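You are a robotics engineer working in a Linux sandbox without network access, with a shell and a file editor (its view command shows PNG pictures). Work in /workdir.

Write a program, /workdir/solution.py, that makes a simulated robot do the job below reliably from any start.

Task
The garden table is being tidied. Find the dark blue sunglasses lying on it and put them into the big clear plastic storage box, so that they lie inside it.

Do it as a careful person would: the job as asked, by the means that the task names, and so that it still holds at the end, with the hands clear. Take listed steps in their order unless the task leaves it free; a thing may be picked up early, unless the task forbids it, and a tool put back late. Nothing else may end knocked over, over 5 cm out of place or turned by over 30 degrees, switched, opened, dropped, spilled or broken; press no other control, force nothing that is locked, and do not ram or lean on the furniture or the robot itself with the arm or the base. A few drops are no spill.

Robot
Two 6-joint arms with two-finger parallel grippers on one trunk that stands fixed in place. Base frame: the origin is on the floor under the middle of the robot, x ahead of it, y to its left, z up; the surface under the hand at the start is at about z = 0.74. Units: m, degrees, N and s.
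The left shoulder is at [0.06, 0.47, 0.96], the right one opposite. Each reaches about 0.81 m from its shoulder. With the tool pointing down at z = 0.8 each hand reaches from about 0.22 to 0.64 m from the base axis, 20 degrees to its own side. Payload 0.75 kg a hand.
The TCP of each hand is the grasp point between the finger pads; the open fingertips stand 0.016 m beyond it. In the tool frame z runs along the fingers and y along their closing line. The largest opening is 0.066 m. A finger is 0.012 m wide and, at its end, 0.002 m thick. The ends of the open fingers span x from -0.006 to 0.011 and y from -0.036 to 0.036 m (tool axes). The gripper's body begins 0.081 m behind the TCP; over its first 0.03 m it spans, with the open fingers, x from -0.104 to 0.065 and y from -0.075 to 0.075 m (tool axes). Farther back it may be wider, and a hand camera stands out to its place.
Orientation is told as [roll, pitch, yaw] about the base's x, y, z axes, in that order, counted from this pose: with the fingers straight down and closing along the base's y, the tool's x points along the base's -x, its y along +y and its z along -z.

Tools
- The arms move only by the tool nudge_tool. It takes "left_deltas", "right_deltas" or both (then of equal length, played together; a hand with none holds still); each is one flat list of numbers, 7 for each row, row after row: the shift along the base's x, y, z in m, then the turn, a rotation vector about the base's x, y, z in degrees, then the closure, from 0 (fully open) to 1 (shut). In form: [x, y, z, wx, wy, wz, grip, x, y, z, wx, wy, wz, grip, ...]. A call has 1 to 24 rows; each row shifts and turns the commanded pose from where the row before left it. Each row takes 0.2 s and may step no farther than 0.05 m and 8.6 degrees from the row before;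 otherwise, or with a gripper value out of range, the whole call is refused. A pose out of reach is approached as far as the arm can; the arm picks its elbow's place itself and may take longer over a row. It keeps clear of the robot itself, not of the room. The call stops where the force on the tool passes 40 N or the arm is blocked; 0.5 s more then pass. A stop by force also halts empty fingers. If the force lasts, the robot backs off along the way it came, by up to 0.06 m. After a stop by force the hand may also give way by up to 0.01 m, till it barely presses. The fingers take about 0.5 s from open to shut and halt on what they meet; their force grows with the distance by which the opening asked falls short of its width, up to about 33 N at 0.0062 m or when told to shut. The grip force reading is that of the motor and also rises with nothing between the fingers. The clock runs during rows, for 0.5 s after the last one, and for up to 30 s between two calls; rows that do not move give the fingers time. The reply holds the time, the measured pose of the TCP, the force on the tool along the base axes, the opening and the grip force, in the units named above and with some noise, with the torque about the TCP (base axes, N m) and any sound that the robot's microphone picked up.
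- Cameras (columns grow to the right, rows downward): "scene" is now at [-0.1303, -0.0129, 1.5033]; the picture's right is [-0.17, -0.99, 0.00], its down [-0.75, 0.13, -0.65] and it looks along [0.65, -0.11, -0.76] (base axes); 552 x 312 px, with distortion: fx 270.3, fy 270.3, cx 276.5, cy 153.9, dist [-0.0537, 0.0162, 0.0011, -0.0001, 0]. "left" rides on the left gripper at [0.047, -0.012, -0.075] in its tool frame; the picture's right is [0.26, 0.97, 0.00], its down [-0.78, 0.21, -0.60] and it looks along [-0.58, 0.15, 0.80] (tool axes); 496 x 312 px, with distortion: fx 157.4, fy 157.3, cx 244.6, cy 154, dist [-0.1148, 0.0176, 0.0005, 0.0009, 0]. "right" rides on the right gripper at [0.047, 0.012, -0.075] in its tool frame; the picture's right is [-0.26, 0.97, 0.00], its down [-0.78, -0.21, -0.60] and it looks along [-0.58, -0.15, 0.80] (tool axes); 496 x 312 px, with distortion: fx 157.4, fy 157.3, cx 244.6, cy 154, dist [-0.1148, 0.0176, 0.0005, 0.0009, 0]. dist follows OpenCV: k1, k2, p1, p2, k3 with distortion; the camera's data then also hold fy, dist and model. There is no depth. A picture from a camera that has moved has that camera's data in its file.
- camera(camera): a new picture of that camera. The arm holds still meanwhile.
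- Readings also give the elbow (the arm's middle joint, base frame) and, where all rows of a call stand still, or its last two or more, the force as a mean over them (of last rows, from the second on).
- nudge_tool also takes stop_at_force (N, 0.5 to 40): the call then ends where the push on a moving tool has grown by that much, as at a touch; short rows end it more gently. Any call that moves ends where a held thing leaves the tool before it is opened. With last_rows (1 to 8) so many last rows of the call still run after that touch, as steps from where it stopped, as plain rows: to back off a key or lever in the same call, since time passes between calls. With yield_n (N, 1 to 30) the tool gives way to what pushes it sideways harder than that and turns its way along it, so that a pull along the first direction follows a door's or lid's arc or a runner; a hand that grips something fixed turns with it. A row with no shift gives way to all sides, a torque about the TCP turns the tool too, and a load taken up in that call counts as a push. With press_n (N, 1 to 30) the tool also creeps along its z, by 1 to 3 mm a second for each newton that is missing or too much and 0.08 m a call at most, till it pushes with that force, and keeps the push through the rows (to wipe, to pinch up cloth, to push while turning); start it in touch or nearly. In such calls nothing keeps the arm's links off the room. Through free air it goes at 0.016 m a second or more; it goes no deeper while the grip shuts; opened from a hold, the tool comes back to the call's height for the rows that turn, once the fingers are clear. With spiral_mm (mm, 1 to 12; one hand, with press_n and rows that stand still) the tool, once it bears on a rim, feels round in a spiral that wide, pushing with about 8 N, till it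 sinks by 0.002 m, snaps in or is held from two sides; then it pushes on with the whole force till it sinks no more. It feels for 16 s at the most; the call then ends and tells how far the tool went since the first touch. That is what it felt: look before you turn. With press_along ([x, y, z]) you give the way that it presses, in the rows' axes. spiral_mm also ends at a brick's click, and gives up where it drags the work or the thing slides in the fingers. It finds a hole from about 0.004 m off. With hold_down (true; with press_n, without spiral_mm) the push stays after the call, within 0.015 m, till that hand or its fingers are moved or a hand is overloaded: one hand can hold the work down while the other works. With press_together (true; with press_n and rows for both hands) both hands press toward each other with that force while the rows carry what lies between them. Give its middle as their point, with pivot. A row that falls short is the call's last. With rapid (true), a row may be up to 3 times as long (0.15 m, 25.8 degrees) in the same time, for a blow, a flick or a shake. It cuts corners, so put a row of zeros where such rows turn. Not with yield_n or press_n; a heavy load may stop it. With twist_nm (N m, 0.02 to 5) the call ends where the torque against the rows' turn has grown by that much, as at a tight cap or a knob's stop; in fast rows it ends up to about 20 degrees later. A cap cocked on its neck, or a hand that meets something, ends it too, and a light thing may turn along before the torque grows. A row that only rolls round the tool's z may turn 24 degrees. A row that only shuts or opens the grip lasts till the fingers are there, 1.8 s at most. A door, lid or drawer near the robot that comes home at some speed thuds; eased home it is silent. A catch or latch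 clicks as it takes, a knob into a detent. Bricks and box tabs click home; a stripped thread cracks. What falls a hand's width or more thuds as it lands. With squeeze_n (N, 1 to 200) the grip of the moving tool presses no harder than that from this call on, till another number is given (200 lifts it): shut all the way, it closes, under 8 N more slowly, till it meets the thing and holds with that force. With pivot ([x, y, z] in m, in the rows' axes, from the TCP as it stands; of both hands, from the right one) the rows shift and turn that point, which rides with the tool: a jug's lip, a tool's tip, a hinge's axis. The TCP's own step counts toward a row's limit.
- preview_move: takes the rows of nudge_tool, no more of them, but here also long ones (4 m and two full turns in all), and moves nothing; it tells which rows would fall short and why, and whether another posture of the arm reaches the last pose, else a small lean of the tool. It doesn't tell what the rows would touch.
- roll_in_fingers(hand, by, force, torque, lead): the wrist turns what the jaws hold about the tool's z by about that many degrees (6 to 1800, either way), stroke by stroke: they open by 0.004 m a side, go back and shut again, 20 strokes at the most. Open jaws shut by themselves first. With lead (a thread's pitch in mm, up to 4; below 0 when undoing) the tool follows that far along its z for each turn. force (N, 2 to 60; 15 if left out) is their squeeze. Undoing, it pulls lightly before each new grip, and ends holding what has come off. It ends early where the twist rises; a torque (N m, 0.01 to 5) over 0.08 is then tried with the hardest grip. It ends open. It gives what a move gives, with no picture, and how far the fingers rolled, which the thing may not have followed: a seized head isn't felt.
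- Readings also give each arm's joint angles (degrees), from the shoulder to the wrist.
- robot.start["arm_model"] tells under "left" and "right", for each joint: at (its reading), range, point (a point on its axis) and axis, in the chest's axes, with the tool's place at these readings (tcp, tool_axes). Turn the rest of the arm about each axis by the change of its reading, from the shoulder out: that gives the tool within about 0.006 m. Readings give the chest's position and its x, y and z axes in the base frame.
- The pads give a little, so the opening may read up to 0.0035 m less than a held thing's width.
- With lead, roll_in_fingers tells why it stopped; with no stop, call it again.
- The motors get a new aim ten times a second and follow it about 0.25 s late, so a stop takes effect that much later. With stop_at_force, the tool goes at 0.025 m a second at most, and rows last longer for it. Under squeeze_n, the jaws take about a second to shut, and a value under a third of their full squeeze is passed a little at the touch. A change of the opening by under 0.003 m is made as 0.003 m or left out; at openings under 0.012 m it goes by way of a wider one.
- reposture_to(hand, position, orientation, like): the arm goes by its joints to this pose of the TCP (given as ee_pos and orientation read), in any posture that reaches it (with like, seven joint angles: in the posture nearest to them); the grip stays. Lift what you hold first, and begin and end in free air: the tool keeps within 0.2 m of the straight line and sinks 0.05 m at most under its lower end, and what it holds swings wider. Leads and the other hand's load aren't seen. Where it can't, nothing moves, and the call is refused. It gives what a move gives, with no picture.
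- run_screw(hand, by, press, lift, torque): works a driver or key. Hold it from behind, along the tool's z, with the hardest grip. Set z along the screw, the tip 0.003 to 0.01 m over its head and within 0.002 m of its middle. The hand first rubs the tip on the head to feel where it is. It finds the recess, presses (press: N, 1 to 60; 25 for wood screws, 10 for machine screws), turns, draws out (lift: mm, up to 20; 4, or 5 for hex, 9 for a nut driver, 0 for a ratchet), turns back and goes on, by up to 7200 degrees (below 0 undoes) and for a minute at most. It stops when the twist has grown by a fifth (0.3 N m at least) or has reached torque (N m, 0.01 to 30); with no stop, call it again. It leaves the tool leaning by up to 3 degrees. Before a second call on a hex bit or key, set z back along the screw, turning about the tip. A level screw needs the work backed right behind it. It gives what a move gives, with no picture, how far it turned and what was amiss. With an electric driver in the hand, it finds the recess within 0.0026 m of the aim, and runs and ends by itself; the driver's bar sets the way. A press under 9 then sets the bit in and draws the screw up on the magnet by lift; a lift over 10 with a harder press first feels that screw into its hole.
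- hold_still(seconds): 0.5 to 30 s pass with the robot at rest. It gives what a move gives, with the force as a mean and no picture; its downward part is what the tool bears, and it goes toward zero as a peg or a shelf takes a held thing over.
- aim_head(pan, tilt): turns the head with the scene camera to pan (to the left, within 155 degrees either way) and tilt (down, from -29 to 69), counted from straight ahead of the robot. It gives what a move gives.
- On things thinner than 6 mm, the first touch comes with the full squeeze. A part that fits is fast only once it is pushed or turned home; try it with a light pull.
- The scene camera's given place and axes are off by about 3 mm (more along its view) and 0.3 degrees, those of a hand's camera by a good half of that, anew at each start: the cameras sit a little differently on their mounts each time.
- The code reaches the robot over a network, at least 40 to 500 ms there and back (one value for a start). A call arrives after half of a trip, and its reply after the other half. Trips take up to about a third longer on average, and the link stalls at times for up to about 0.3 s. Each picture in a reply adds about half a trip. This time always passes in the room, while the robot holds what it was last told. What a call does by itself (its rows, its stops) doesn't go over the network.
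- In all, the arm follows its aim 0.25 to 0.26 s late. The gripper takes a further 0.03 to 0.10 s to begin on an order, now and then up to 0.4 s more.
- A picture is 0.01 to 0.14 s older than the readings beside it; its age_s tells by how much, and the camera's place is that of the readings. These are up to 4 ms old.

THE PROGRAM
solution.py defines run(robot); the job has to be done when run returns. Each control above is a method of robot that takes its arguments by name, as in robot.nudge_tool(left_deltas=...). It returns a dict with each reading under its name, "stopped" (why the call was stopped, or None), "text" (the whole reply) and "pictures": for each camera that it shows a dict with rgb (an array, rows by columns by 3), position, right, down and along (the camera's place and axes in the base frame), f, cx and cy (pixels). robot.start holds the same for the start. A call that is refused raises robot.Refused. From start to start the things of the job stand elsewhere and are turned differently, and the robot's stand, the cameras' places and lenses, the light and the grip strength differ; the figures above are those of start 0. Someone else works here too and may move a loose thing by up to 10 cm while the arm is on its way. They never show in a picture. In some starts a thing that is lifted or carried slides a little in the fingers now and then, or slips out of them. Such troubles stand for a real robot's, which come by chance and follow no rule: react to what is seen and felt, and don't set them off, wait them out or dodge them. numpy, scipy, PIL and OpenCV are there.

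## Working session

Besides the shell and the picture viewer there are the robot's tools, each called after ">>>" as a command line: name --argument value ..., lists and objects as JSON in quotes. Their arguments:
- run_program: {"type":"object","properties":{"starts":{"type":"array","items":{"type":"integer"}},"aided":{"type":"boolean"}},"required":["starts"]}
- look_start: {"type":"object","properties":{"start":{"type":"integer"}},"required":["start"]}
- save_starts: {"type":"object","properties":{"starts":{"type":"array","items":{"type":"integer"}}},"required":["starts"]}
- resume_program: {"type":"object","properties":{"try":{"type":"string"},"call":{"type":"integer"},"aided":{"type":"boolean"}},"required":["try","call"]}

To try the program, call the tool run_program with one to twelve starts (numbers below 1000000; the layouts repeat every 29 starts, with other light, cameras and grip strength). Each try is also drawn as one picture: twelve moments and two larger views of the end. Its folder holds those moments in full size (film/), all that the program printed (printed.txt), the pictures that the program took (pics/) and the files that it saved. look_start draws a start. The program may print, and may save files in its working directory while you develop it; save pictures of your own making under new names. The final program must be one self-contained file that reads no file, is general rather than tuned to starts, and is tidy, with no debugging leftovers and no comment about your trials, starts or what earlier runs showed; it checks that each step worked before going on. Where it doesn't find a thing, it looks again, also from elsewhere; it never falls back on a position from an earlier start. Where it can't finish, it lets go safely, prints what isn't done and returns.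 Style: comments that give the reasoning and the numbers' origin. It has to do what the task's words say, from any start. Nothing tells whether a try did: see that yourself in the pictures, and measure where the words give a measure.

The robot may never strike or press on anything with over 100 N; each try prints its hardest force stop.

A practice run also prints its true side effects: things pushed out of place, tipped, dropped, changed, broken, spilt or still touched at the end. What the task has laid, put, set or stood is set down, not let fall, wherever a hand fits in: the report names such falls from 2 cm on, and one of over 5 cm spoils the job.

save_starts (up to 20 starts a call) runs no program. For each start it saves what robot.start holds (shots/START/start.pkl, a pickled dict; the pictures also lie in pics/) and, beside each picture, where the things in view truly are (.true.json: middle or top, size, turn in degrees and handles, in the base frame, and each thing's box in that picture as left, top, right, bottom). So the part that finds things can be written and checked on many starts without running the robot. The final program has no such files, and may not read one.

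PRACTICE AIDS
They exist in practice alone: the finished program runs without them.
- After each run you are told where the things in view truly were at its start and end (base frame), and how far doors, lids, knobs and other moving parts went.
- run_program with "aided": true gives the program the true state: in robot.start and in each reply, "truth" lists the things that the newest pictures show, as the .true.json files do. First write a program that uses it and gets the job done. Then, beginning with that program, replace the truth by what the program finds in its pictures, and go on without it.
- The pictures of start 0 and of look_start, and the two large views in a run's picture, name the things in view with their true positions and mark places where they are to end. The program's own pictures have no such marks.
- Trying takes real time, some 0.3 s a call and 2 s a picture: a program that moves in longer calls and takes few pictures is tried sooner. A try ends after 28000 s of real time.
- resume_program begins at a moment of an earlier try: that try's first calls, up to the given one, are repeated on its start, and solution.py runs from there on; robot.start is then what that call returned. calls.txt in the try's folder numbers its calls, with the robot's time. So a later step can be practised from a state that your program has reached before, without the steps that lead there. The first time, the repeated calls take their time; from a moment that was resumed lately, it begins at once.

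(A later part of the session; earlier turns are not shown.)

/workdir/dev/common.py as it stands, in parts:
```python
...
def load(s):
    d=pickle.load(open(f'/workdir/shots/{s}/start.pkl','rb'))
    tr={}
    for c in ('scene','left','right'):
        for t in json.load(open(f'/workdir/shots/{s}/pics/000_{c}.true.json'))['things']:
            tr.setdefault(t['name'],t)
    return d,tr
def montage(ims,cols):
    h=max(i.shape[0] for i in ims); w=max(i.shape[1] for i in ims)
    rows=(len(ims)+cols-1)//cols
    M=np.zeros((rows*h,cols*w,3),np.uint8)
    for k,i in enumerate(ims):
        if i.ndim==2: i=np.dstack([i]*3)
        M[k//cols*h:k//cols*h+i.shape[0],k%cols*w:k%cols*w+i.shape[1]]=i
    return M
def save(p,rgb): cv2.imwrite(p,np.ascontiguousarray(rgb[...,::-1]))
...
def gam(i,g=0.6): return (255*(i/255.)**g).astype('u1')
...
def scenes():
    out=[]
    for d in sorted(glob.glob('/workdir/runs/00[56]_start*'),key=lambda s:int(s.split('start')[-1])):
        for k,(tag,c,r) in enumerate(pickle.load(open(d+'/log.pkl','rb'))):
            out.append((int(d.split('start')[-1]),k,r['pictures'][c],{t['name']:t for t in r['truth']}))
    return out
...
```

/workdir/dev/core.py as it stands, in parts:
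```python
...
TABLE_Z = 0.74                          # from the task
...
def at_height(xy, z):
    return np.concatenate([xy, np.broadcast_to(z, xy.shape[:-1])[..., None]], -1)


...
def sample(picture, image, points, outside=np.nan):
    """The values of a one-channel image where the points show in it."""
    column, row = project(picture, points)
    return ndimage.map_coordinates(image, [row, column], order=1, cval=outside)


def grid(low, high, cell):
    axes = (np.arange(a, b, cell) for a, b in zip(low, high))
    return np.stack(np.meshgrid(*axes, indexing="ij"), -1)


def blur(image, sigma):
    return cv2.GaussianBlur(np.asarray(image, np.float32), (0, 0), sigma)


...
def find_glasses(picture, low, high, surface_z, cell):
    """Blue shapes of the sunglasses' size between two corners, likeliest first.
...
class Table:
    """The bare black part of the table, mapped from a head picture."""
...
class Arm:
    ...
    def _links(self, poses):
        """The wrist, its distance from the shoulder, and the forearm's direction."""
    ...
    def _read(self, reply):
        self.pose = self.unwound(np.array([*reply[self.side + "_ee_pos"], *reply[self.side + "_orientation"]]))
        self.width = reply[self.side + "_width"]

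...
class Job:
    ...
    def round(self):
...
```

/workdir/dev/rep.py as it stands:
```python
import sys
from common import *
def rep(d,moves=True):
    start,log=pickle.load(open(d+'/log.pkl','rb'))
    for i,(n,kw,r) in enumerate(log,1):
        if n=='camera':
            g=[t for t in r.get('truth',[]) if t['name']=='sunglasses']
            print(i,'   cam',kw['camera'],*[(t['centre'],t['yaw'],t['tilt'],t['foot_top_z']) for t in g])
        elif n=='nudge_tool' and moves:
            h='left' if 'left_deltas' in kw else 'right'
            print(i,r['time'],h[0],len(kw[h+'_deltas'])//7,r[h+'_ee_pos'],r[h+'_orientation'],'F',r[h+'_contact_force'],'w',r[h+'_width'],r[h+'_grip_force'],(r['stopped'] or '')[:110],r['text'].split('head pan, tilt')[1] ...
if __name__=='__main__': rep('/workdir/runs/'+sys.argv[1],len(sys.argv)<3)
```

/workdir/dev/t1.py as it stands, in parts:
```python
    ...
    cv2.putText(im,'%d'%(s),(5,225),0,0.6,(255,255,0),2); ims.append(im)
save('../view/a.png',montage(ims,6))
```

```bash
cd /workdir/dev && python rep.py 007_start0; ls ../runs/007_start0 ../runs/007_start0/pics | head -80
```

```text
1 2.7 l 10 [0.2793, 0.4713, 1.057] [-0.9, 0.7, -0.1] F [12.1, 0.6, 6.7] w 0.0659 0.0  []
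2 4.5 r 5 [0.2823, -0.4701, 1.0522] [0.1, 0.3, 0.0] F [11.2, 0.6, 6.5] w 0.0659 0.0  []
4    cam scene ([0.546, -0.362, 0.76], -45.0, 1, [0.739, 0.78])
5 11.9 r 19 [0.5356, -0.3599, 0.9999] [1.1, -1.4, 134.5] F [-22.9, -5.3, -7.6] w 0.0659 0.0  []
6 13.9 r 6 [0.536, -0.3567, 0.8807] [0.7, -1.1, 134.9] F [4.0, 0.1, 5.9] w 0.0659 0.0  []
7    cam right ([0.546, -0.362, 0.76], -45.0, 1, [0.739, 0.78])
8 16.4 r 6 [0.5443, -0.3665, 0.8219] [0.7, -1.1, 135.2] F [3.8, 1.5, 5.6] w 0.0659 0.0  []
9    cam right ([0.546, -0.362, 0.76], -45.0, 1, [0.739, 0.78])
10 17.8 r 1 [0.5445, -0.3695, 0.8203] [0.8, -1.1, 135.1] F [0.5, 0.8, 5.4] w 0.0659 0.0  []
11 20.6 r 6 [0.5464, -0.3703, 0.7703] [0.7, -1.1, 135.1] F [2.4, 0.6, 6.0] w 0.0659 0.1  []
12    cam right ([0.546, -0.362, 0.76], -45.0, 1, [0.739, 0.78])
13 24.1 r 1 [0.545, -0.3706, 0.7685] [1.0, -1.4, 135.2] F [-0.5, -0.2, 4.0] w 0.039 7.9  []
14    cam right ([0.543, -0.365, 0.76], -46.0, 1, [0.739, 0.78])
15 26.1 r 4 [0.536, -0.3723, 0.8014] [3.3, -3.0, 135.1] F [-1.8, -0.5, -9.1] w 0.039 7.8  []
16 31.7 r 24 [0.3953, -0.1872, 0.8079] [-1.4, 0.8, -6.7] F [4.9, 2.8, -7.7] w 0.039 7.6  []
17 35.3 r 14 [0.3099, -0.0744, 0.8222] [0.0, -1.8, -89.6] F [-9.5, -14.7, 0.9] w 0.039 7.8  []
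18 36.5 r 2 [0.3102, -0.0709, 0.806] [0.1, -1.6, -89.7] F [0.3, -1.4, 4.4] w 0.039 7.9  []
19 37.8 r 6 [0.3095, -0.0725, 0.8018] [-0.1, -1.9, -89.7] F [-3.6, -5.7, -1.8] w 0.039 7.7 stopped in row 2 (right hand): the force on the tool changed by as much as was asked; the commanded pose now l 
20    cam right ([0.305, -0.08, 0.794], 89.0, 3, [0.77, 0.818])
21 39.4 r 1 [0.3095, -0.0725, 0.8018] [-0.1, -1.9, -89.7] F [-2.5, -3.8, -1.0] w 0.0659 0.1  []
22 41.0 r 4 [0.3079, -0.0745, 0.829] [-0.8, -3.0, -89.7] F [-1.9, -0.5, -9.3] w 0.0659 0.1  []
23 42.4 r 3 [0.3084, -0.0736, 0.8855] [-0.7, -3.0, -89.8] F [-0.9, -1.0, -8.7] w 0.0659 0.0  []
24    cam right ([0.318, -0.08, 0.763], 101.0, 90, [0.74, 0.787])
25 44.4 r 4 [0.3098, -0.0711, 0.9242] [-0.7, -3.1, -89.8] F [0.0, 0.5, -8.7] w 0.0659 0.1  []
26 45.6 r 2 [0.3111, -0.0686, 0.9656] [-0.7, -3.0, -89.9] F [0.5, 0.0, -8.0] w 0.0659 0.0  []
27 49.0 r 13 [0.2833, -0.4666, 1.0574] [0.7, 1.2, 0.0] F [7.4, 1.2, -0.4] w 0.0659 0.1  []
28    cam scene ([0.318, -0.08, 0.763], 101.0, 90, [0.74, 0.787])
29 53.8 l 13 [0.2925, -0.0233, 0.9995] [-1.1, -8.8, -77.1] F [-10.2, 22.4, -8.0] w 0.0659 0.0  []
30 55.8 l 6 [0.2984, -0.0484, 0.8773] [-0.9, -9.3, -77.5] F [2.7, -4.2, 5.0] w 0.0659 0.0  []
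31    cam left ([0.318, -0.08, 0.763], 101.0, 90, [0.74, 0.787])
32 58.2 l 6 [0.3061, -0.0646, 0.8151] [-1.2, -8.8, -72.7] F [-11.8, 24.5, 1.0] w 0.0659 0.0  []
33    cam left ([0.318, -0.08, 0.763], 101.0, 90, [0.74, 0.787])
34 59.8 l 1 [0.3108, -0.075, 0.8145] [-1.2, -8.8, -72.8] F [-13.0, 26.3, 0.6] w 0.0659 0.0  []
35 63.1 l 6 [0.3136, -0.0815, 0.7666] [-1.3, -8.4, -72.6] F [-0.8, 1.1, -1.0] w 0.0659 0.0 stopped in row 6 (left hand): the force on the tool changed by as much as was asked; the commanded pose now li 
36    cam left ([0.318, -0.08, 0.763], 101.0, 90, [0.74, 0.787])
37 69.0 l 1 [0.313, -0.0793, 0.764] [-1.2, -8.0, -72.4] F [2.4, -2.8, -0.1] w 0.0031 11.3  []
38    cam left ([0.319, -0.078, 0.764], 102.0, 88, [0.74, 0.788])
39 70.8 l 1 [0.3128, -0.0803, 0.7667] [-1.3, -8.0, -72.4] F [-6.2, 12.9, 0.3] w 0.0655 0.0  []
40 72.4 l 4 [0.3103, -0.0732, 0.7899] [-1.4, -7.3, -72.4] F [12.5, -27.7, -6.2] w 0.0655 0.1  []
41 74.3 l 5 [0.3035, -0.0532, 0.9587] [-1.6, -6.6, -72.7] F [-1.2, 2.2, -9.0] w 0.0655 0.0  []
42 77.9 l 14 [0.2784, 0.4709, 1.0548] [-0.8, 1.4, 0.0] F [4.0, -0.1, -5.5] w 0.0655 0.0  []
43    cam scene ([0.323, -0.078, 0.763], 102.0, 90, [0.74, 0.787])
44 82.6 l 13 [0.2922, -0.0202, 1.0015] [-1.1, -8.8, -76.7] F [-11.5, 21.9, -8.2] w 0.0655 0.0  []
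45 84.6 l 6 [0.3016, -0.043, 0.8835] [-0.9, -9.2, -76.9] F [3.6, -4.7, 5.7] w 0.0655 0.0  []
46    cam left ([0.323, -0.078, 0.763], 102.0, 90, [0.74, 0.787])
47 87.1 l 6 [0.3094, -0.059, 0.8215] [-1.2, -8.3, -71.8] F [-10.7, 21.9, 2.3] w 0.0655 0.1  []
48    cam left ([0.308, -0.169, 0.763], 102.0, 90, [0.74, 0.787])
49 89.9 l 4 [0.3058, -0.0531, 0.8366] [-1.5, -6.7, -71.8] F [4.1, -9.1, -6.6] w 0.0655 0.0  []
50 91.5 l 4 [0.3043, -0.0387, 0.9579] [-1.6, -6.5, -71.8] F [-1.4, 3.3, -7.3] w 0.0655 0.0  []
51 94.9 l 13 [0.2801, 0.4691, 1.0579] [-0.9, 1.5, 0.1] F [0.6, 0.3, -8.1] w 0.0655 0.0  []
52 98.7 r 15 [0.322, -0.1702, 1.0079] [1.5, 1.0, 105.8] F [-10.2, -11.0, -5.9] w 0.0659 0.0  []
53 100.7 r 6 [0.3228, -0.1695, 0.886] [1.0, 0.8, 106.2] F [2.4, 1.6, 6.1] w 0.0659 0.0  []
54    cam right ([0.308, -0.169, 0.763], 102.0, 90, [0.74, 0.787])
55 103.1 r 6 [0.3167, -0.1767, 0.8266] [0.9, 0.8, 103.0] F [3.0, 2.1, 6.6] w 0.0659 0.1  []
56    cam right ([0.308, -0.169, 0.763], 102.0, 90, [0.74, 0.787])
57 104.6 r 1 [0.311, -0.1789, 0.8223] [1.3, 1.1, 103.4] F [4.8, 4.0, 2.6] w 0.0659 0.1  []
58 106.0 r 6 [0.3104, -0.1781, 0.8189] [1.2, 0.9, 103.4] F [-1.1, 1.0, -3.5] w 0.0659 0.0 stopped in row 2 (right hand): the force on the tool changed by as much as was asked; the commanded pose now l 
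59    cam right ([0.308, -0.169, 0.763], 102.0, 90, [0.74, 0.787])
60 108.0 r 4 [0.3088, -0.1799, 0.85] [2.2, 1.6, 103.5] F [-1.2, -1.2, -10.0] w 0.0659 0.0  []
61 109.6 r 4 [0.3127, -0.174, 0.9724] [2.2, 1.6, 103.4] F [0.8, -0.1, -8.7] w 0.0659 0.0  []
62 113.2 r 14 [0.2878, -0.462, 1.0558] [0.0, 1.2, 0.2] F [11.0, 1.8, 3.3] w 0.0659 0.0  []
63    cam scene ([0.308, -0.169, 0.763], 102.0, 90, [0.74, 0.787])
64 118.1 l 14 [0.2562, -0.0727, 0.9884] [3.9, -17.8, -77.3] F [-7.1, 22.9, -8.0] w 0.0655 0.1  []
65 119.9 l 5 [0.2746, -0.114, 0.8705] [3.8, -17.4, -77.6] F [-9.5, 24.5, 0.5] w 0.0655 0.2  []
66    cam left ([0.308, -0.169, 0.763], 102.0, 90, [0.74, 0.787])
67 122.5 l 7 [0.2923, -0.1589, 0.8425] [4.1, -19.9, -79.1] F [-10.5, 31.0, 9.0] w 0.0655 0.0  []
68 124.2 l 4 [0.2846, -0.1386, 0.8335] [3.4, -15.9, -78.9] F [14.3, -36.9, -3.2] w 0.0655 0.0  []
69 126.1 l 3 [0.2729, -0.1085, 0.9154] [3.3, -15.0, -78.9] F [10.4, -30.4, 1.7] w 0.0655 0.0  []
70 129.9 l 15 [0.2772, 0.4717, 1.0119] [-0.2, 3.5, -0.5] F [-2.4, -0.3, -8.4] w 0.0655 0.1  []
../runs/007_start0:
calls.txt
film
film.png
log.pkl
pics
printed.txt
solution.py

../runs/007_start0/pics:
000_left.json
000_left.png
000_right.json
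000_right.png
000_scene.json
000_scene.png
005_scene.json
005_scene.png
009_right.json
009_right.png
011_right.json
011_right.png
015_right.json
015_right.png
018_right.json
018_right.png
026_right.json
026_right.png
030_right.json
030_right.png
035_scene.json
035_scene.png
039_left.json
039_left.png
041_left.json
041_left.png
045_left.json
045_left.png
048_left.json
048_left.png
054_scene.json
054_scene.png
058_left.json
058_left.png
060_left.json
060_left.png
068_right.json
068_right.png
070_right.json
070_right.png
074_right.json
074_right.png
079_scene.json
079_scene.png
083_left.json
083_left.png
```

```bash
cd /workdir && sed -n 365,395p dev/core.py; cd dev; python rep.py 007_start11
```

```text
    def visit_strain(self, poses, box):
        """The worst strain on the straight way down to the poses."""
        return np.max([self.strain(backed(poses, back), box) for back in np.linspace(0, HIGH, 6)], 0)

    # ---- motion
    def _read(self, reply):
        self.pose = self.unwound(np.array([*reply[self.side + "_ee_pos"], *reply[self.side + "_orientation"]]))
        self.width = reply[self.side + "_width"]

    def _play(self, path, **options):
        """Send the poses as rows; False if the arm was stopped or fell short."""
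        for first in range(0, len(path), 24):
            poses = np.vstack([self.aim, path[first:first + 24]])
            turns = Rotation.from_euler("xyz", poses[:, 3:], degrees=True)
            rows = np.column_stack([np.diff(poses[:, :3], axis=0),
                                    (turns[1:] * turns[:-1].inv()).as_rotvec(degrees=True),
                                    np.full(len(poses) - 1, self.closure)])
            reply = self.robot.nudge_tool(**{self.side + "_deltas": rows.ravel().tolist()}, **options)
            self._read(reply)
            if reply["stopped"] or "out of reach" in reply["text"]:
                # The robot then sets its aim to as far as the tool got.
                fine = np.vstack([np.linspace(a, b, 20) for a, b in zip(poses, poses[1:])])
                miss = np.linalg.norm((fine - self.pose) * [1, 1, 1, 0.002, 0.002, 0.002], axis=1)
                self.aim = fine[np.argmin(miss)] if reply["stopped"] else self.pose.copy()
                self.trouble = reply["stopped"] or "out of reach"
                return False
            self.aim = poses[-1]
        return True

    def _path(self, goals, step):
        path = [self.aim[None]]
1 2.5 l 9 [0.2813, 0.4695, 1.054] [-0.9, 0.7, -0.2] F [11.8, 0.0, 8.3] w 0.0659 0.2  []
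2 5.8 r 11 [0.2808, -0.4694, 1.0552] [1.0, 0.4, 0.1] F [10.9, -0.1, 6.5] w 0.0659 0.1  []
4    cam scene ([0.407, -0.096, 0.76], -30.0, 1, [0.739, 0.78])
5 12.2 l 13 [0.3512, -0.0232, 0.9842] [-10.4, -19.4, -28.7] F [-10.7, 20.2, -6.8] w 0.0659 0.0  []
6 14.2 l 5 [0.3747, -0.0626, 0.8678] [-10.1, -19.0, -29.1] F [-13.2, 21.1, 1.2] w 0.0659 0.0  []
7    cam left ([0.407, -0.096, 0.76], -30.0, 1, [0.739, 0.78])
8 16.8 l 5 [0.385, -0.0663, 0.8178] [-10.5, -19.6, -33.1] F [-0.7, 1.4, 4.5] w 0.0659 0.1  []
9    cam left ([0.407, -0.096, 0.76], -30.0, 1, [0.739, 0.78])
10 18.7 l 1 [0.3911, -0.0674, 0.813] [-10.4, -19.4, -33.2] F [-16.0, 22.6, 1.7] w 0.0659 0.0  []
11 22.0 l 6 [0.4003, -0.0815, 0.7631] [-10.2, -18.9, -33.3] F [13.9, -20.8, -2.9] w 0.0659 0.1 stopped in row 6 (left hand): the force on the tool changed by as much as was asked; the commanded pose now li 
12    cam left ([0.407, -0.096, 0.76], -30.0, 1, [0.739, 0.78])
13 25.3 l 1 [0.3995, -0.0805, 0.761] [-10.2, -18.8, -33.3] F [13.1, -20.7, -0.1] w 0.0427 7.5  []
14    cam left ([0.405, -0.097, 0.76], -33.0, 3, [0.738, 0.782])
15 28.3 l 3 [0.3922, -0.0685, 0.7893] [-9.8, -18.4, -33.5] F [16.3, -25.3, -7.1] w 0.0426 9.4  []
16 32.4 l 16 [0.5355, 0.1744, 1.0118] [-5.9, -15.0, -21.5] F [-22.2, 13.4, -9.5] w 0.0426 9.1  []
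17    cam scene ([0.548, 0.168, 1.009], -18.0, 5, [0.983, 1.034])
18    cam left ([0.548, 0.168, 1.009], -18.0, 5, [0.983, 1.034])
19 36.1 l 7 [0.5652, 0.1546, 0.8852] [-6.0, -15.1, -20.9] F [-2.4, 1.5, 4.1] w 0.0426 8.8  []
20 38.0 l 5 [0.5753, 0.1446, 0.8178] [-5.9, -14.4, -20.9] F [-21.7, 14.9, 1.9] w 0.0426 8.9  []
21 41.5 l 6 [0.5876, 0.1349, 0.7707] [-6.0, -14.9, -21.0] F [20.7, -12.7, -1.0] w 0.0421 8.1 stopped in row 6 (left hand): the force on the tool changed by as much as was asked; the commanded pose now li 
22    cam left ([0.597, 0.125, 0.77], -19.0, 1, [0.749, 0.79])
23 43.5 l 1 [0.5852, 0.1364, 0.768] [-5.7, -14.5, -21.2] F [28.4, -15.6, -2.0] w 0.0659 0.0  []
24 45.2 l 4 [0.5741, 0.1431, 0.795] [-5.5, -13.4, -21.3] F [24.8, -14.7, -6.8] w 0.0659 0.1  []
25 46.9 l 4 [0.5583, 0.1558, 0.8892] [-5.7, -13.5, -21.4] F [21.7, -14.5, -2.0] w 0.0659 0.1  []
26    cam left ([0.597, 0.126, 0.77], -19.0, 1, [0.749, 0.79])
27 49.5 l 4 [0.5486, 0.1634, 0.9248] [-5.6, -12.8, -21.5] F [5.0, -3.3, -6.5] w 0.0659 0.0  []
28 50.6 l 1 [0.5427, 0.1696, 0.96] [-5.6, -12.7, -21.5] F [-3.2, 2.1, -8.7] w 0.0659 0.1  []
29 53.8 l 11 [0.2833, 0.4689, 1.0623] [-1.2, -0.3, 0.0] F [10.4, -1.2, 5.0] w 0.0659 0.0  []
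```

```bash
cd /workdir/dev && cat > v1.py <<'EOF'
from common import *
start,log=pickle.load(open('../runs/007_start0/log.pkl','rb'))
ims=[]
for i in (7,9,12,14,31,33,36,38):
    r=log[i-1][2]; p=list(r['pictures'].values())[0]
    im=gam(p['rgb']); cv2.putText(im,str(i),(5,20),0,0.6,(255,255,0),2); ims.append(im)
save('../view/a.png',montage(ims,4))
EOF
python v1.py
```

```text
(no output)
```

View /workdir/view/a.png

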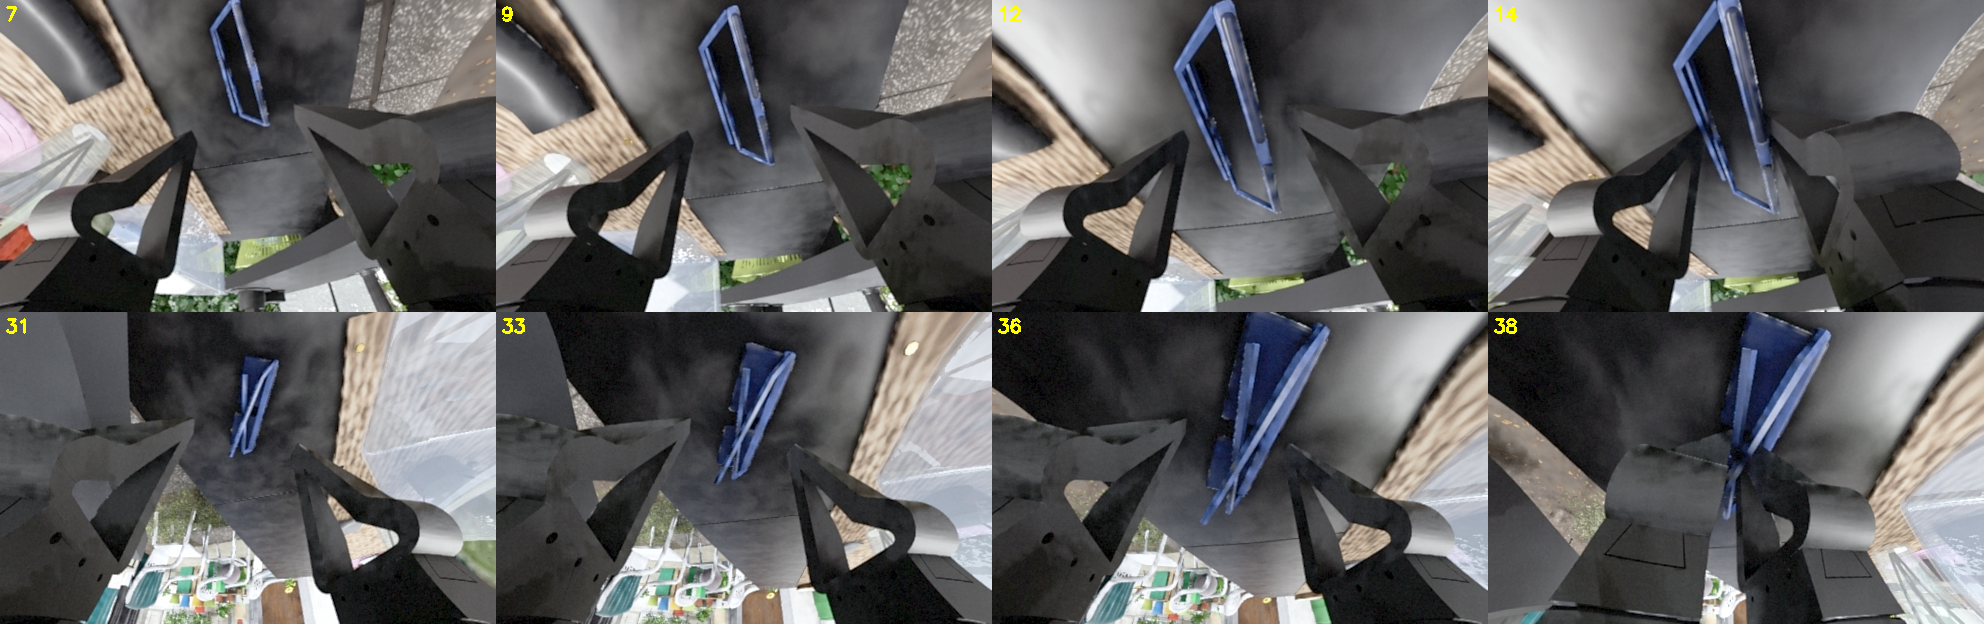

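```bash
cd /workdir/dev && cat > t2.py <<'EOF'
from common import *
import core as K, types, sys
for d in sys.argv[1:]:
    start,log=pickle.load(open('../runs/'+d+'/log.pkl','rb'))
    job=K.Job(types.SimpleNamespace(start=start)); A={a.side:a for a in job.arms}
    print(A['left'].upper,A['left'].fore,A['left'].hand,A['left'].max_bend)
    out=[]
    for i,(n,kw,r) in enumerate(log,1):
        if n=='nudge_tool':
            h='left' if 'left_deltas' in kw else 'right'; a=A[h]; a._read(r)
            out.append((round(float(a.upper+a.fore-a._links(a.pose)[1]),3),round(float(np.linalg.norm(r[h+'_contact_force'])),1),i,r[h+'_joint angles'][3]))
    print(sorted(out)[:32])
d,tr=load(0)
for t in tr.values(): print(t['name'],t['centre'],t['size'],t.get('foot_top_z'))
EOF
python t2.py 007_start0 007_start11; python t1.py
```

```text
0.30583997449646766 0.3000000333333315 0.19971865210840975 126.0
[(0.001, 33.9, 67, 17.1), (0.009, 39.7, 68, 31.3), (0.017, 9.3, 41, 38.2), (0.023, 32.2, 69, 42.9), (0.027, 1.7, 35, 45.6), (0.027, 14.3, 39, 45.8), (0.028, 3.7, 37, 46.2), (0.029, 8.1, 50, 46.5), (0.031, 31.0, 40, 48.2), (0.033, 29.3, 34, 49.2), (0.035, 26.3, 65, 50.7), (0.038, 25.9, 29, 51.8), (0.04, 26.1, 44, 52.8), (0.044, 27.2, 32, 55.4), (0.045, 12.0, 49, 55.7), (0.046, 24.5, 47, 56.0), (0.047, 25.3, 64, 56.4), (0.054, 7.1, 30, 60.0), (0.056, 8.2, 45, 60.9), (0.057, 24.7, 5, 61.2), (0.081, 8.0, 26, 71.0), (0.098, 7.1, 6, 77.3), (0.098, 8.7, 25, 77.2), (0.103, 5.5, 10, 79.1), (0.103, 6.9, 8, 79.0), (0.103, 9.3, 15, 79.0), (0.105, 4.0, 13, 79.8), (0.105, 6.5, 11, 79.7), (0.112, 8.8, 23, 82.0), (0.124, 9.5, 22, 85.8), (0.128, 4.6, 18, 87.2), (0.129, 4.7, 21, 87.5)]
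0.3058420670869199 0.29996794828781287 0.19982004403963086 126.0
[(0.03, 25.2, 11, 47.5), (0.031, 24.5, 13, 48.0), (0.035, 24.3, 21, 50.3), (0.036, 32.5, 23, 50.9), (0.044, 27.6, 16, 55.4), (0.044, 30.9, 15, 54.9), (0.045, 29.6, 24, 55.5), (0.047, 26.4, 20, 56.5), (0.048, 27.7, 10, 57.0), (0.049, 9.5, 28, 57.5), (0.052, 4.8, 8, 59.2), (0.052, 5.0, 19, 59.2), (0.052, 8.8, 27, 59.3), (0.052, 24.9, 6, 59.1), (0.052, 26.2, 25, 59.2), (0.065, 23.8, 5, 64.9), (0.231, 11.6, 29, 114.8), (0.236, 14.4, 1, 116.1), (0.237, 12.7, 2, 116.1)]
sunglasses [0.546, -0.362, 0.76] [0.136, 0.047, 0.04] [0.739, 0.78]
clear storage box [0.609, 0.159, 0.821] [0.3, 0.46, 0.15] [0.746, 0.896]
screwdriver [0.714, -0.187, 0.867] [0.022, 0.022, 0.228] [0.752, 0.981]
rechargeable table lamp [0.721, -0.038, 0.983] [0.132, 0.132, 0.475] [0.746, 1.221]
tall glass [0.725, -0.166, 0.821] [0.084, 0.08, 0.15] [0.746, 0.896]
1 1 right lean [  0.   0. 146.] gap 0.110 | relay uv [0.12 0.14] yaw -60 gap 0.119 | stow ab [-0.08 -0.01] [  0. -15. -37.] gap 0.041 reach 0.027 t 0.5 0.7
2 1 right lean [  0.   0. -90.] gap 0.085 | relay uv [0.17 0.13] yaw -90 gap 0.069 | stow ab [-0.08 -0.  ] [  0. -10. -36.] gap 0.043 reach 0.040 t 0.4 0.7
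3 1 right lean [  0.   0. 151.] gap 0.250 | relay uv [0.17 0.13] yaw -90 gap 0.065 | stow ab [-0.08  0.  ] [  0. -10. -36.] gap 0.042 reach 0.040 t 0.5 0.7
4 1 right lean [ 0.  0. 84.] gap 0.170 | relay uv [0.18 0.14] yaw -80 gap 0.064 | stow ab [-0.08  0.01] [  0. -10. -37.] gap 0.042 reach 0.040 t 0.4 0.7
5 1 right lean [  0. -10.  43.] gap 0.041 | relay uv [0.17 0.13] yaw 90 gap 0.076 | stow ab [-0.08  0.  ] [  0. -10. -37.] gap 0.042 reach 0.045 t 0.4 0.7
6 1 right lean [  0.   5. 156.] gap 0.102 | relay uv [0.12 0.14] yaw -60 gap 0.111 | stow ab [-0.08  0.02] [  0. -10. -21.] gap 0.037 reach 0.035 t 0.4 0.7
7 1 right lean [  0.   5. 152.] gap 0.126 | relay uv [0.17 0.13] yaw -90 gap 0.070 | stow ab [-0.09  0.01] [  0. -10. -68.] gap 0.042 reach 0.045 t 0.4 0.7
8 1 left lean [ -5. -20.   0.] gap 0.034 | stow ab [-0.08  0.01] [  0. -10. -37.] gap 0.042 reach 0.031 t 0.4 0.3
9 1 right lean [ 0.  0. 74.] gap 0.107 | relay uv [0.16 0.14] yaw -90 gap 0.069 | stow ab [-0.08 -0.01] [  0. -10. -36.] gap 0.043 reach 0.040 t 0.4 0.7
10 1 right lean [ 0.  0. 56.] gap 0.153 | relay uv [0.14 0.14] yaw -80 gap 0.096 | stow ab [-0.08  0.01] [  0. -10. -36.] gap 0.042 reach 0.040 t 0.4 0.7
11 1 left lean [-10. -20. -27.] gap 0.063 | stow ab [-0.08  0.01] [  0. -10. -36.] gap 0.042 reach 0.033 t 0.4 0.3
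12 1 right lean [ 0.  0. 38.] gap 0.175 | relay uv [0.17 0.13] yaw -90 gap 0.064 | stow ab [-0.08  0.  ] [  0. -10. -36.] gap 0.042 reach 0.044 t 0.4 0.7
13 1 right lean [ -5.   0. 124.] gap 0.129 | relay uv [0.17 0.13] yaw -90 gap 0.068 | stow ab [-0.08  0.  ] [  0. -10. -36.] gap 0.042 reach 0.039 t 0.4 0.7
14 1 right lean [  0.   0. 130.] gap 0.053 | relay uv [0.17 0.13] yaw -90 gap 0.076 | stow ab [-0.08  0.01] [  0. -10. -37.] gap 0.042 reach 0.041 t 0.4 0.7
15 1 right lean [  0.   0. 131.] gap 0.184 | relay uv [0.17 0.13] yaw -90 gap 0.070 | stow ab [-0.08  0.01] [  0. -10. -36.] gap 0.042 reach 0.041 t 0.4 0.7
16 1 right lean [  0.   0. 125.] gap 0.113 | relay uv [0.14 0.14] yaw -80 gap 0.096 | stow ab [-0.08  0.02] [  0. -10. -22.] gap 0.037 reach 0.038 t 0.4 0.6
17 1 right lean [  0.   0. 162.] gap 0.144 | relay uv [0.21 0.16] yaw -50 gap 0.053 | stow ab [-0.09 -0.  ] [  0. -10. -54.] gap 0.042 reach 0.043 t 0.4 0.8
18 1 right lean [ 0.  0. 97.] gap 0.064 | relay uv [0.18 0.14] yaw -80 gap 0.065 | stow ab [-0.08  0.  ] [  0. -10. -37.] gap 0.042 reach 0.036 t 0.4 0.6
19 1 right lean [  0.   5. 141.] gap 0.168 | relay uv [0.18 0.13] yaw -90 gap 0.070 | stow ab [-0.08  0.  ] [  0. -10. -37.] gap 0.042 reach 0.045 t 0.4 0.7
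29 1 right lean [  0.   0. 135.] gap 0.194 | relay uv [0.16 0.14] yaw -90 gap 0.075 | stow ab [-0.08  0.01] [  0. -10. -37.] gap 0.042 reach 0.045 t 0.4 0.7
37 1 left lean [ -5. -20.  -0.] gap 0.034 | stow ab [-0.08  0.  ] [  0. -10. -37.] gap 0.042 reach 0.040 t 0.4 0.4
44 1 right lean [  0.   0. 131.] gap 0.178 | relay uv [0.16 0.14] yaw -90 gap 0.065 | stow ab [-0.08  0.  ] [  0. -10. -36.] gap 0.042 reach 0.045 t 0.4 0.7
47 1 right lean [  0.   0. 103.] gap 0.080 | relay uv [0.19 0.16] yaw -70 gap 0.055 | stow ab [-0.08  0.  ] [  0. -10. -36.] gap 0.042 reach 0.039 t 0.5 0.7
60 1 right lean [  0.   0. -90.] gap 0.081 | relay uv [0.17 0.13] yaw -90 gap 0.068 | stow ab [-0.08  0.01] [  0. -10. -36.] gap 0.042 reach 0.038 t 0.4 0.7
```

View /workdir/view/a.png

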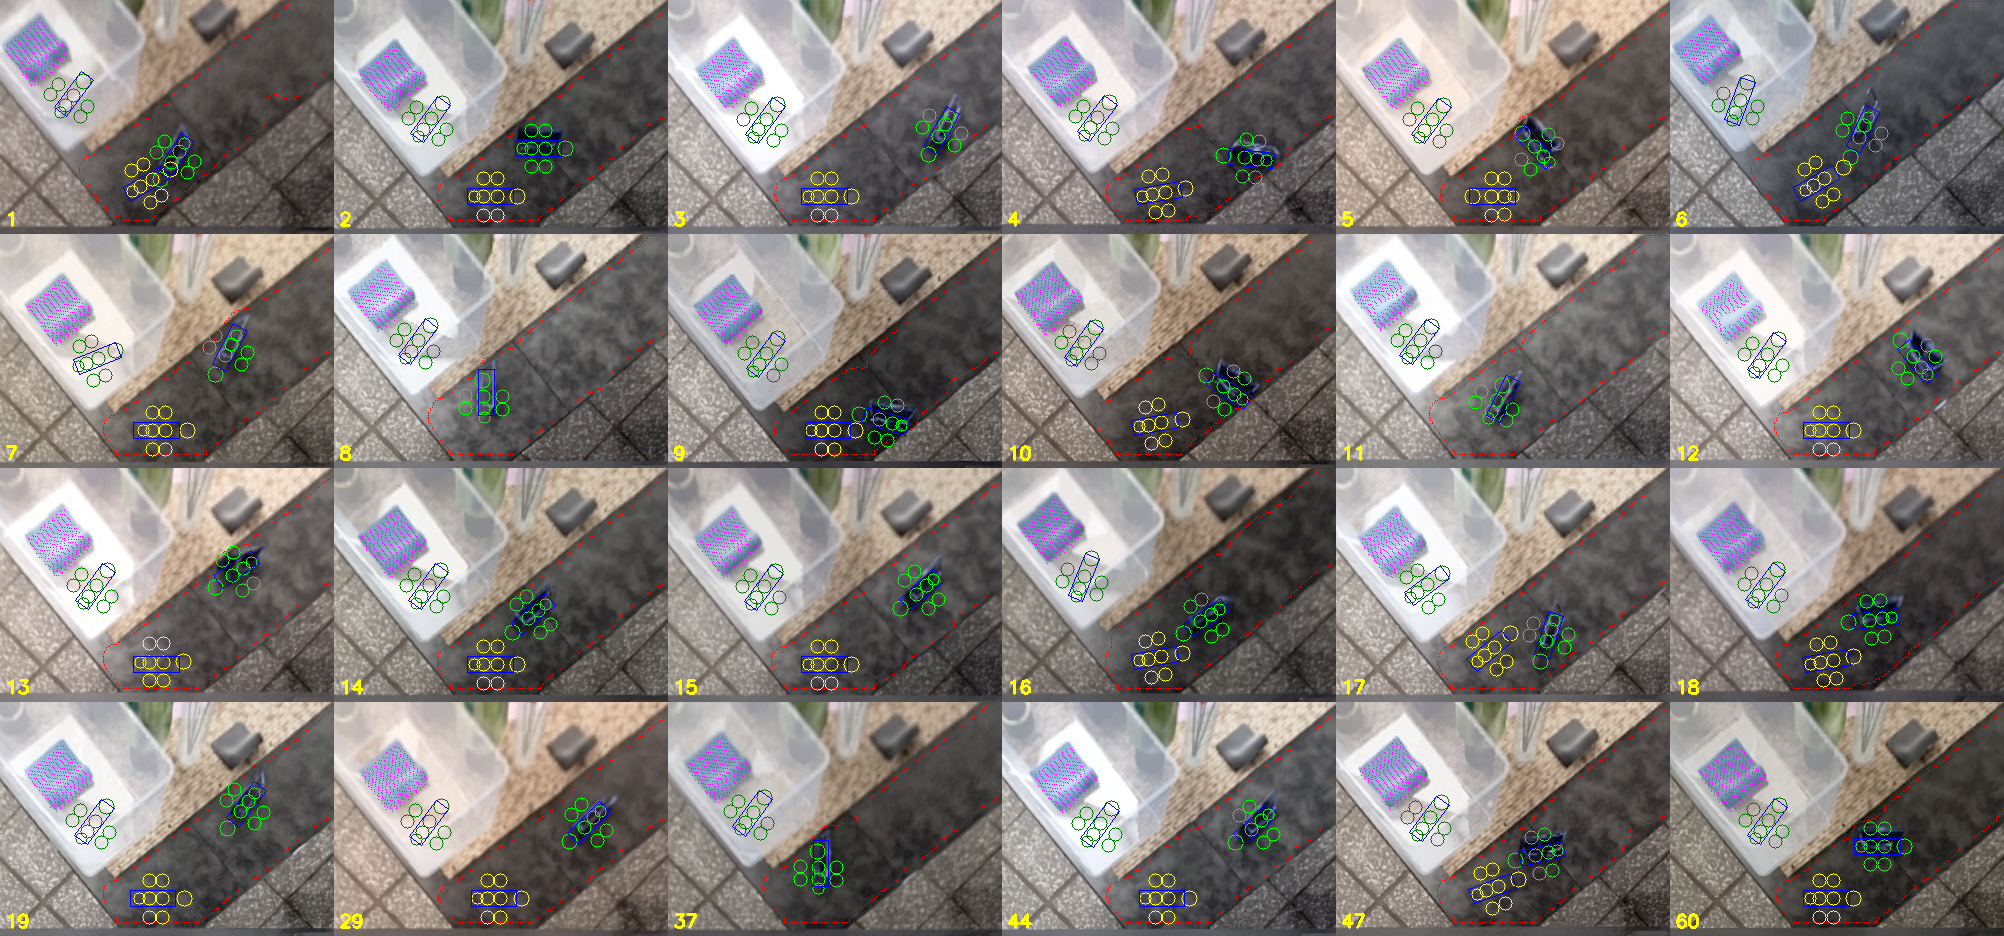

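```bash
cd /workdir/dev && cat > t3.py <<'EOF'
from common import *
import core as K
from core import *
ims=[]
for s,k,p,tr in scenes():
    if k: continue
    picture=p
    xy=grid(Table.LOW,Table.HIGH,Table.CELL); points=at_height(xy,TABLE_Z)
    rgb, grey = blur(picture["rgb"], 1.0) + 10, picture["rgb"].mean(2)
    cool = np.log(rgb[..., 2] / rgb[..., 0])
    cool = K.sample(picture, cool - np.median(cool), points, -1.0)
    light = np.log(K.sample(picture, rgb[..., 1], points, 255.0))
    speckle = blur(np.abs(blur(grey, 0.5) - blur(grey, 1.5)), 1.2)
    speckle = np.log(K.sample(picture, speckle, points, 255.0) + 0.01)
    unlike = ndimage.median_filter(speckle - 0.7 * light - 8 * np.minimum(cool, 0.1), 7)
    dark = light < np.percentile(light, 12) + 1.0
    ref=np.percentile(unlike[dark], 30)
    off=tr['clear storage box']['centre'][0]-.609
    X=xy[...,0]-off-.095; Y=xy[...,1]-off+.095; u=(X+Y)/1.414; v=(X-Y)/1.414
    T=(u>.015)&(u<.22)&(v>.015)&(v<.8); P=((u<-.015)|(v<-.015))&dark
    g=np.linalg.norm(xy-tr['sunglasses']['centre'][:2],axis=-1)>.1
    print(s,'table',np.percentile(unlike[T&g]-ref,[50,90,98]).round(2),'dark',dark[T&g].mean().round(2),'pave',np.percentile(unlike[P]-ref,[2,10,50]).round(2),P.sum())
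    im=np.clip((unlike-ref+.5)/2*255,0,255).astype('u1'); im=cv2.applyColorMap(im,cv2.COLORMAP_JET)[...,::-1].copy(); im[~dark]//=4
    im=im[::-1,::-1].copy(); cv2.putText(im,str(s),(3,125),0,.5,(255,255,255),1); ims.append(im)
    G=find_glasses(p,(.2,-.8),(.9,.5),.74,.003)
    if len(G)!=1: print('   cands',[(g.xy.round(2),round(g.length,3),round(g.width,3)) for g in G])
save('../view/a.png',montage(ims,6))
EOF
python t3.py
```

```text
1 table [-0.17  0.28  0.82] dark 1.0 pave [-0.26  0.85  1.24] 10431
2 table [-0.03  0.31  0.59] dark 1.0 pave [0.09 1.21 1.55] 6090
3 table [-0.07  0.26  0.61] dark 1.0 pave [0.16 1.24 1.68] 6695
4 table [-0.04  0.26  0.6 ] dark 1.0 pave [-0.04  0.94  1.32] 6364
5 table [-0.02  0.32  0.56] dark 1.0 pave [0.14 1.21 1.53] 6066
6 table [-0.22  0.14  0.43] dark 1.0 pave [0.04 1.35 1.76] 9955
7 table [-0.06  0.31  0.63] dark 1.0 pave [-0.    1.05  1.44] 7142
8 table [-0.07  0.3   0.55] dark 1.0 pave [0.08 1.05 1.42] 8365
9 table [-0.02  0.42  0.8 ] dark 1.0 pave [0.17 1.64 2.05] 5177
10 table [-0.05  0.33  0.6 ] dark 1.0 pave [0.03 1.29 1.63] 7843
11 table [-0.06  0.3   0.6 ] dark 1.0 pave [-0.07  0.65  1.09] 9445
12 table [-0.11  0.28  0.66] dark 1.0 pave [0.15 1.24 1.6 ] 7360
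   cands [(array([ 0.52, -0.34]), 0.138, 0.087), (array([0.67, 0.23]), 0.128, 0.065), (array([0.6 , 0.18]), 0.137, 0.04)]
13 table [-0.06  0.33  0.59] dark 1.0 pave [0.23 1.16 1.5 ] 6763
14 table [-0.05  0.33  0.66] dark 1.0 pave [0.25 1.4  1.75] 6693
15 table [-0.03  0.32  0.67] dark 1.0 pave [0.   0.56 1.05] 6435
16 table [-0.13  0.38  0.76] dark 1.0 pave [0.19 0.71 1.11] 6995
17 table [-0.1   0.25  0.5 ] dark 1.0 pave [0.29 1.37 1.72] 6715
18 table [-0.01  0.3   0.67] dark 1.0 pave [0.29 1.14 1.52] 5740
19 table [-0.05  0.27  0.59] dark 1.0 pave [0.22 1.44 1.84] 6779
29 table [-0.01  0.43  1.07] dark 1.0 pave [-0.06  1.08  1.48] 6039
37 table [-0.09  0.37  0.92] dark 1.0 pave [-0.01  1.34  1.74] 7716
44 table [-0.07  0.34  0.7 ] dark 1.0 pave [-0.04  1.01  1.53] 6414
47 table [-0.03  0.33  0.6 ] dark 1.0 pave [0.2  1.41 1.78] 6146
60 table [-0.03  0.37  0.66] dark 1.0 pave [0.07 1.34 1.9 ] 5799
```

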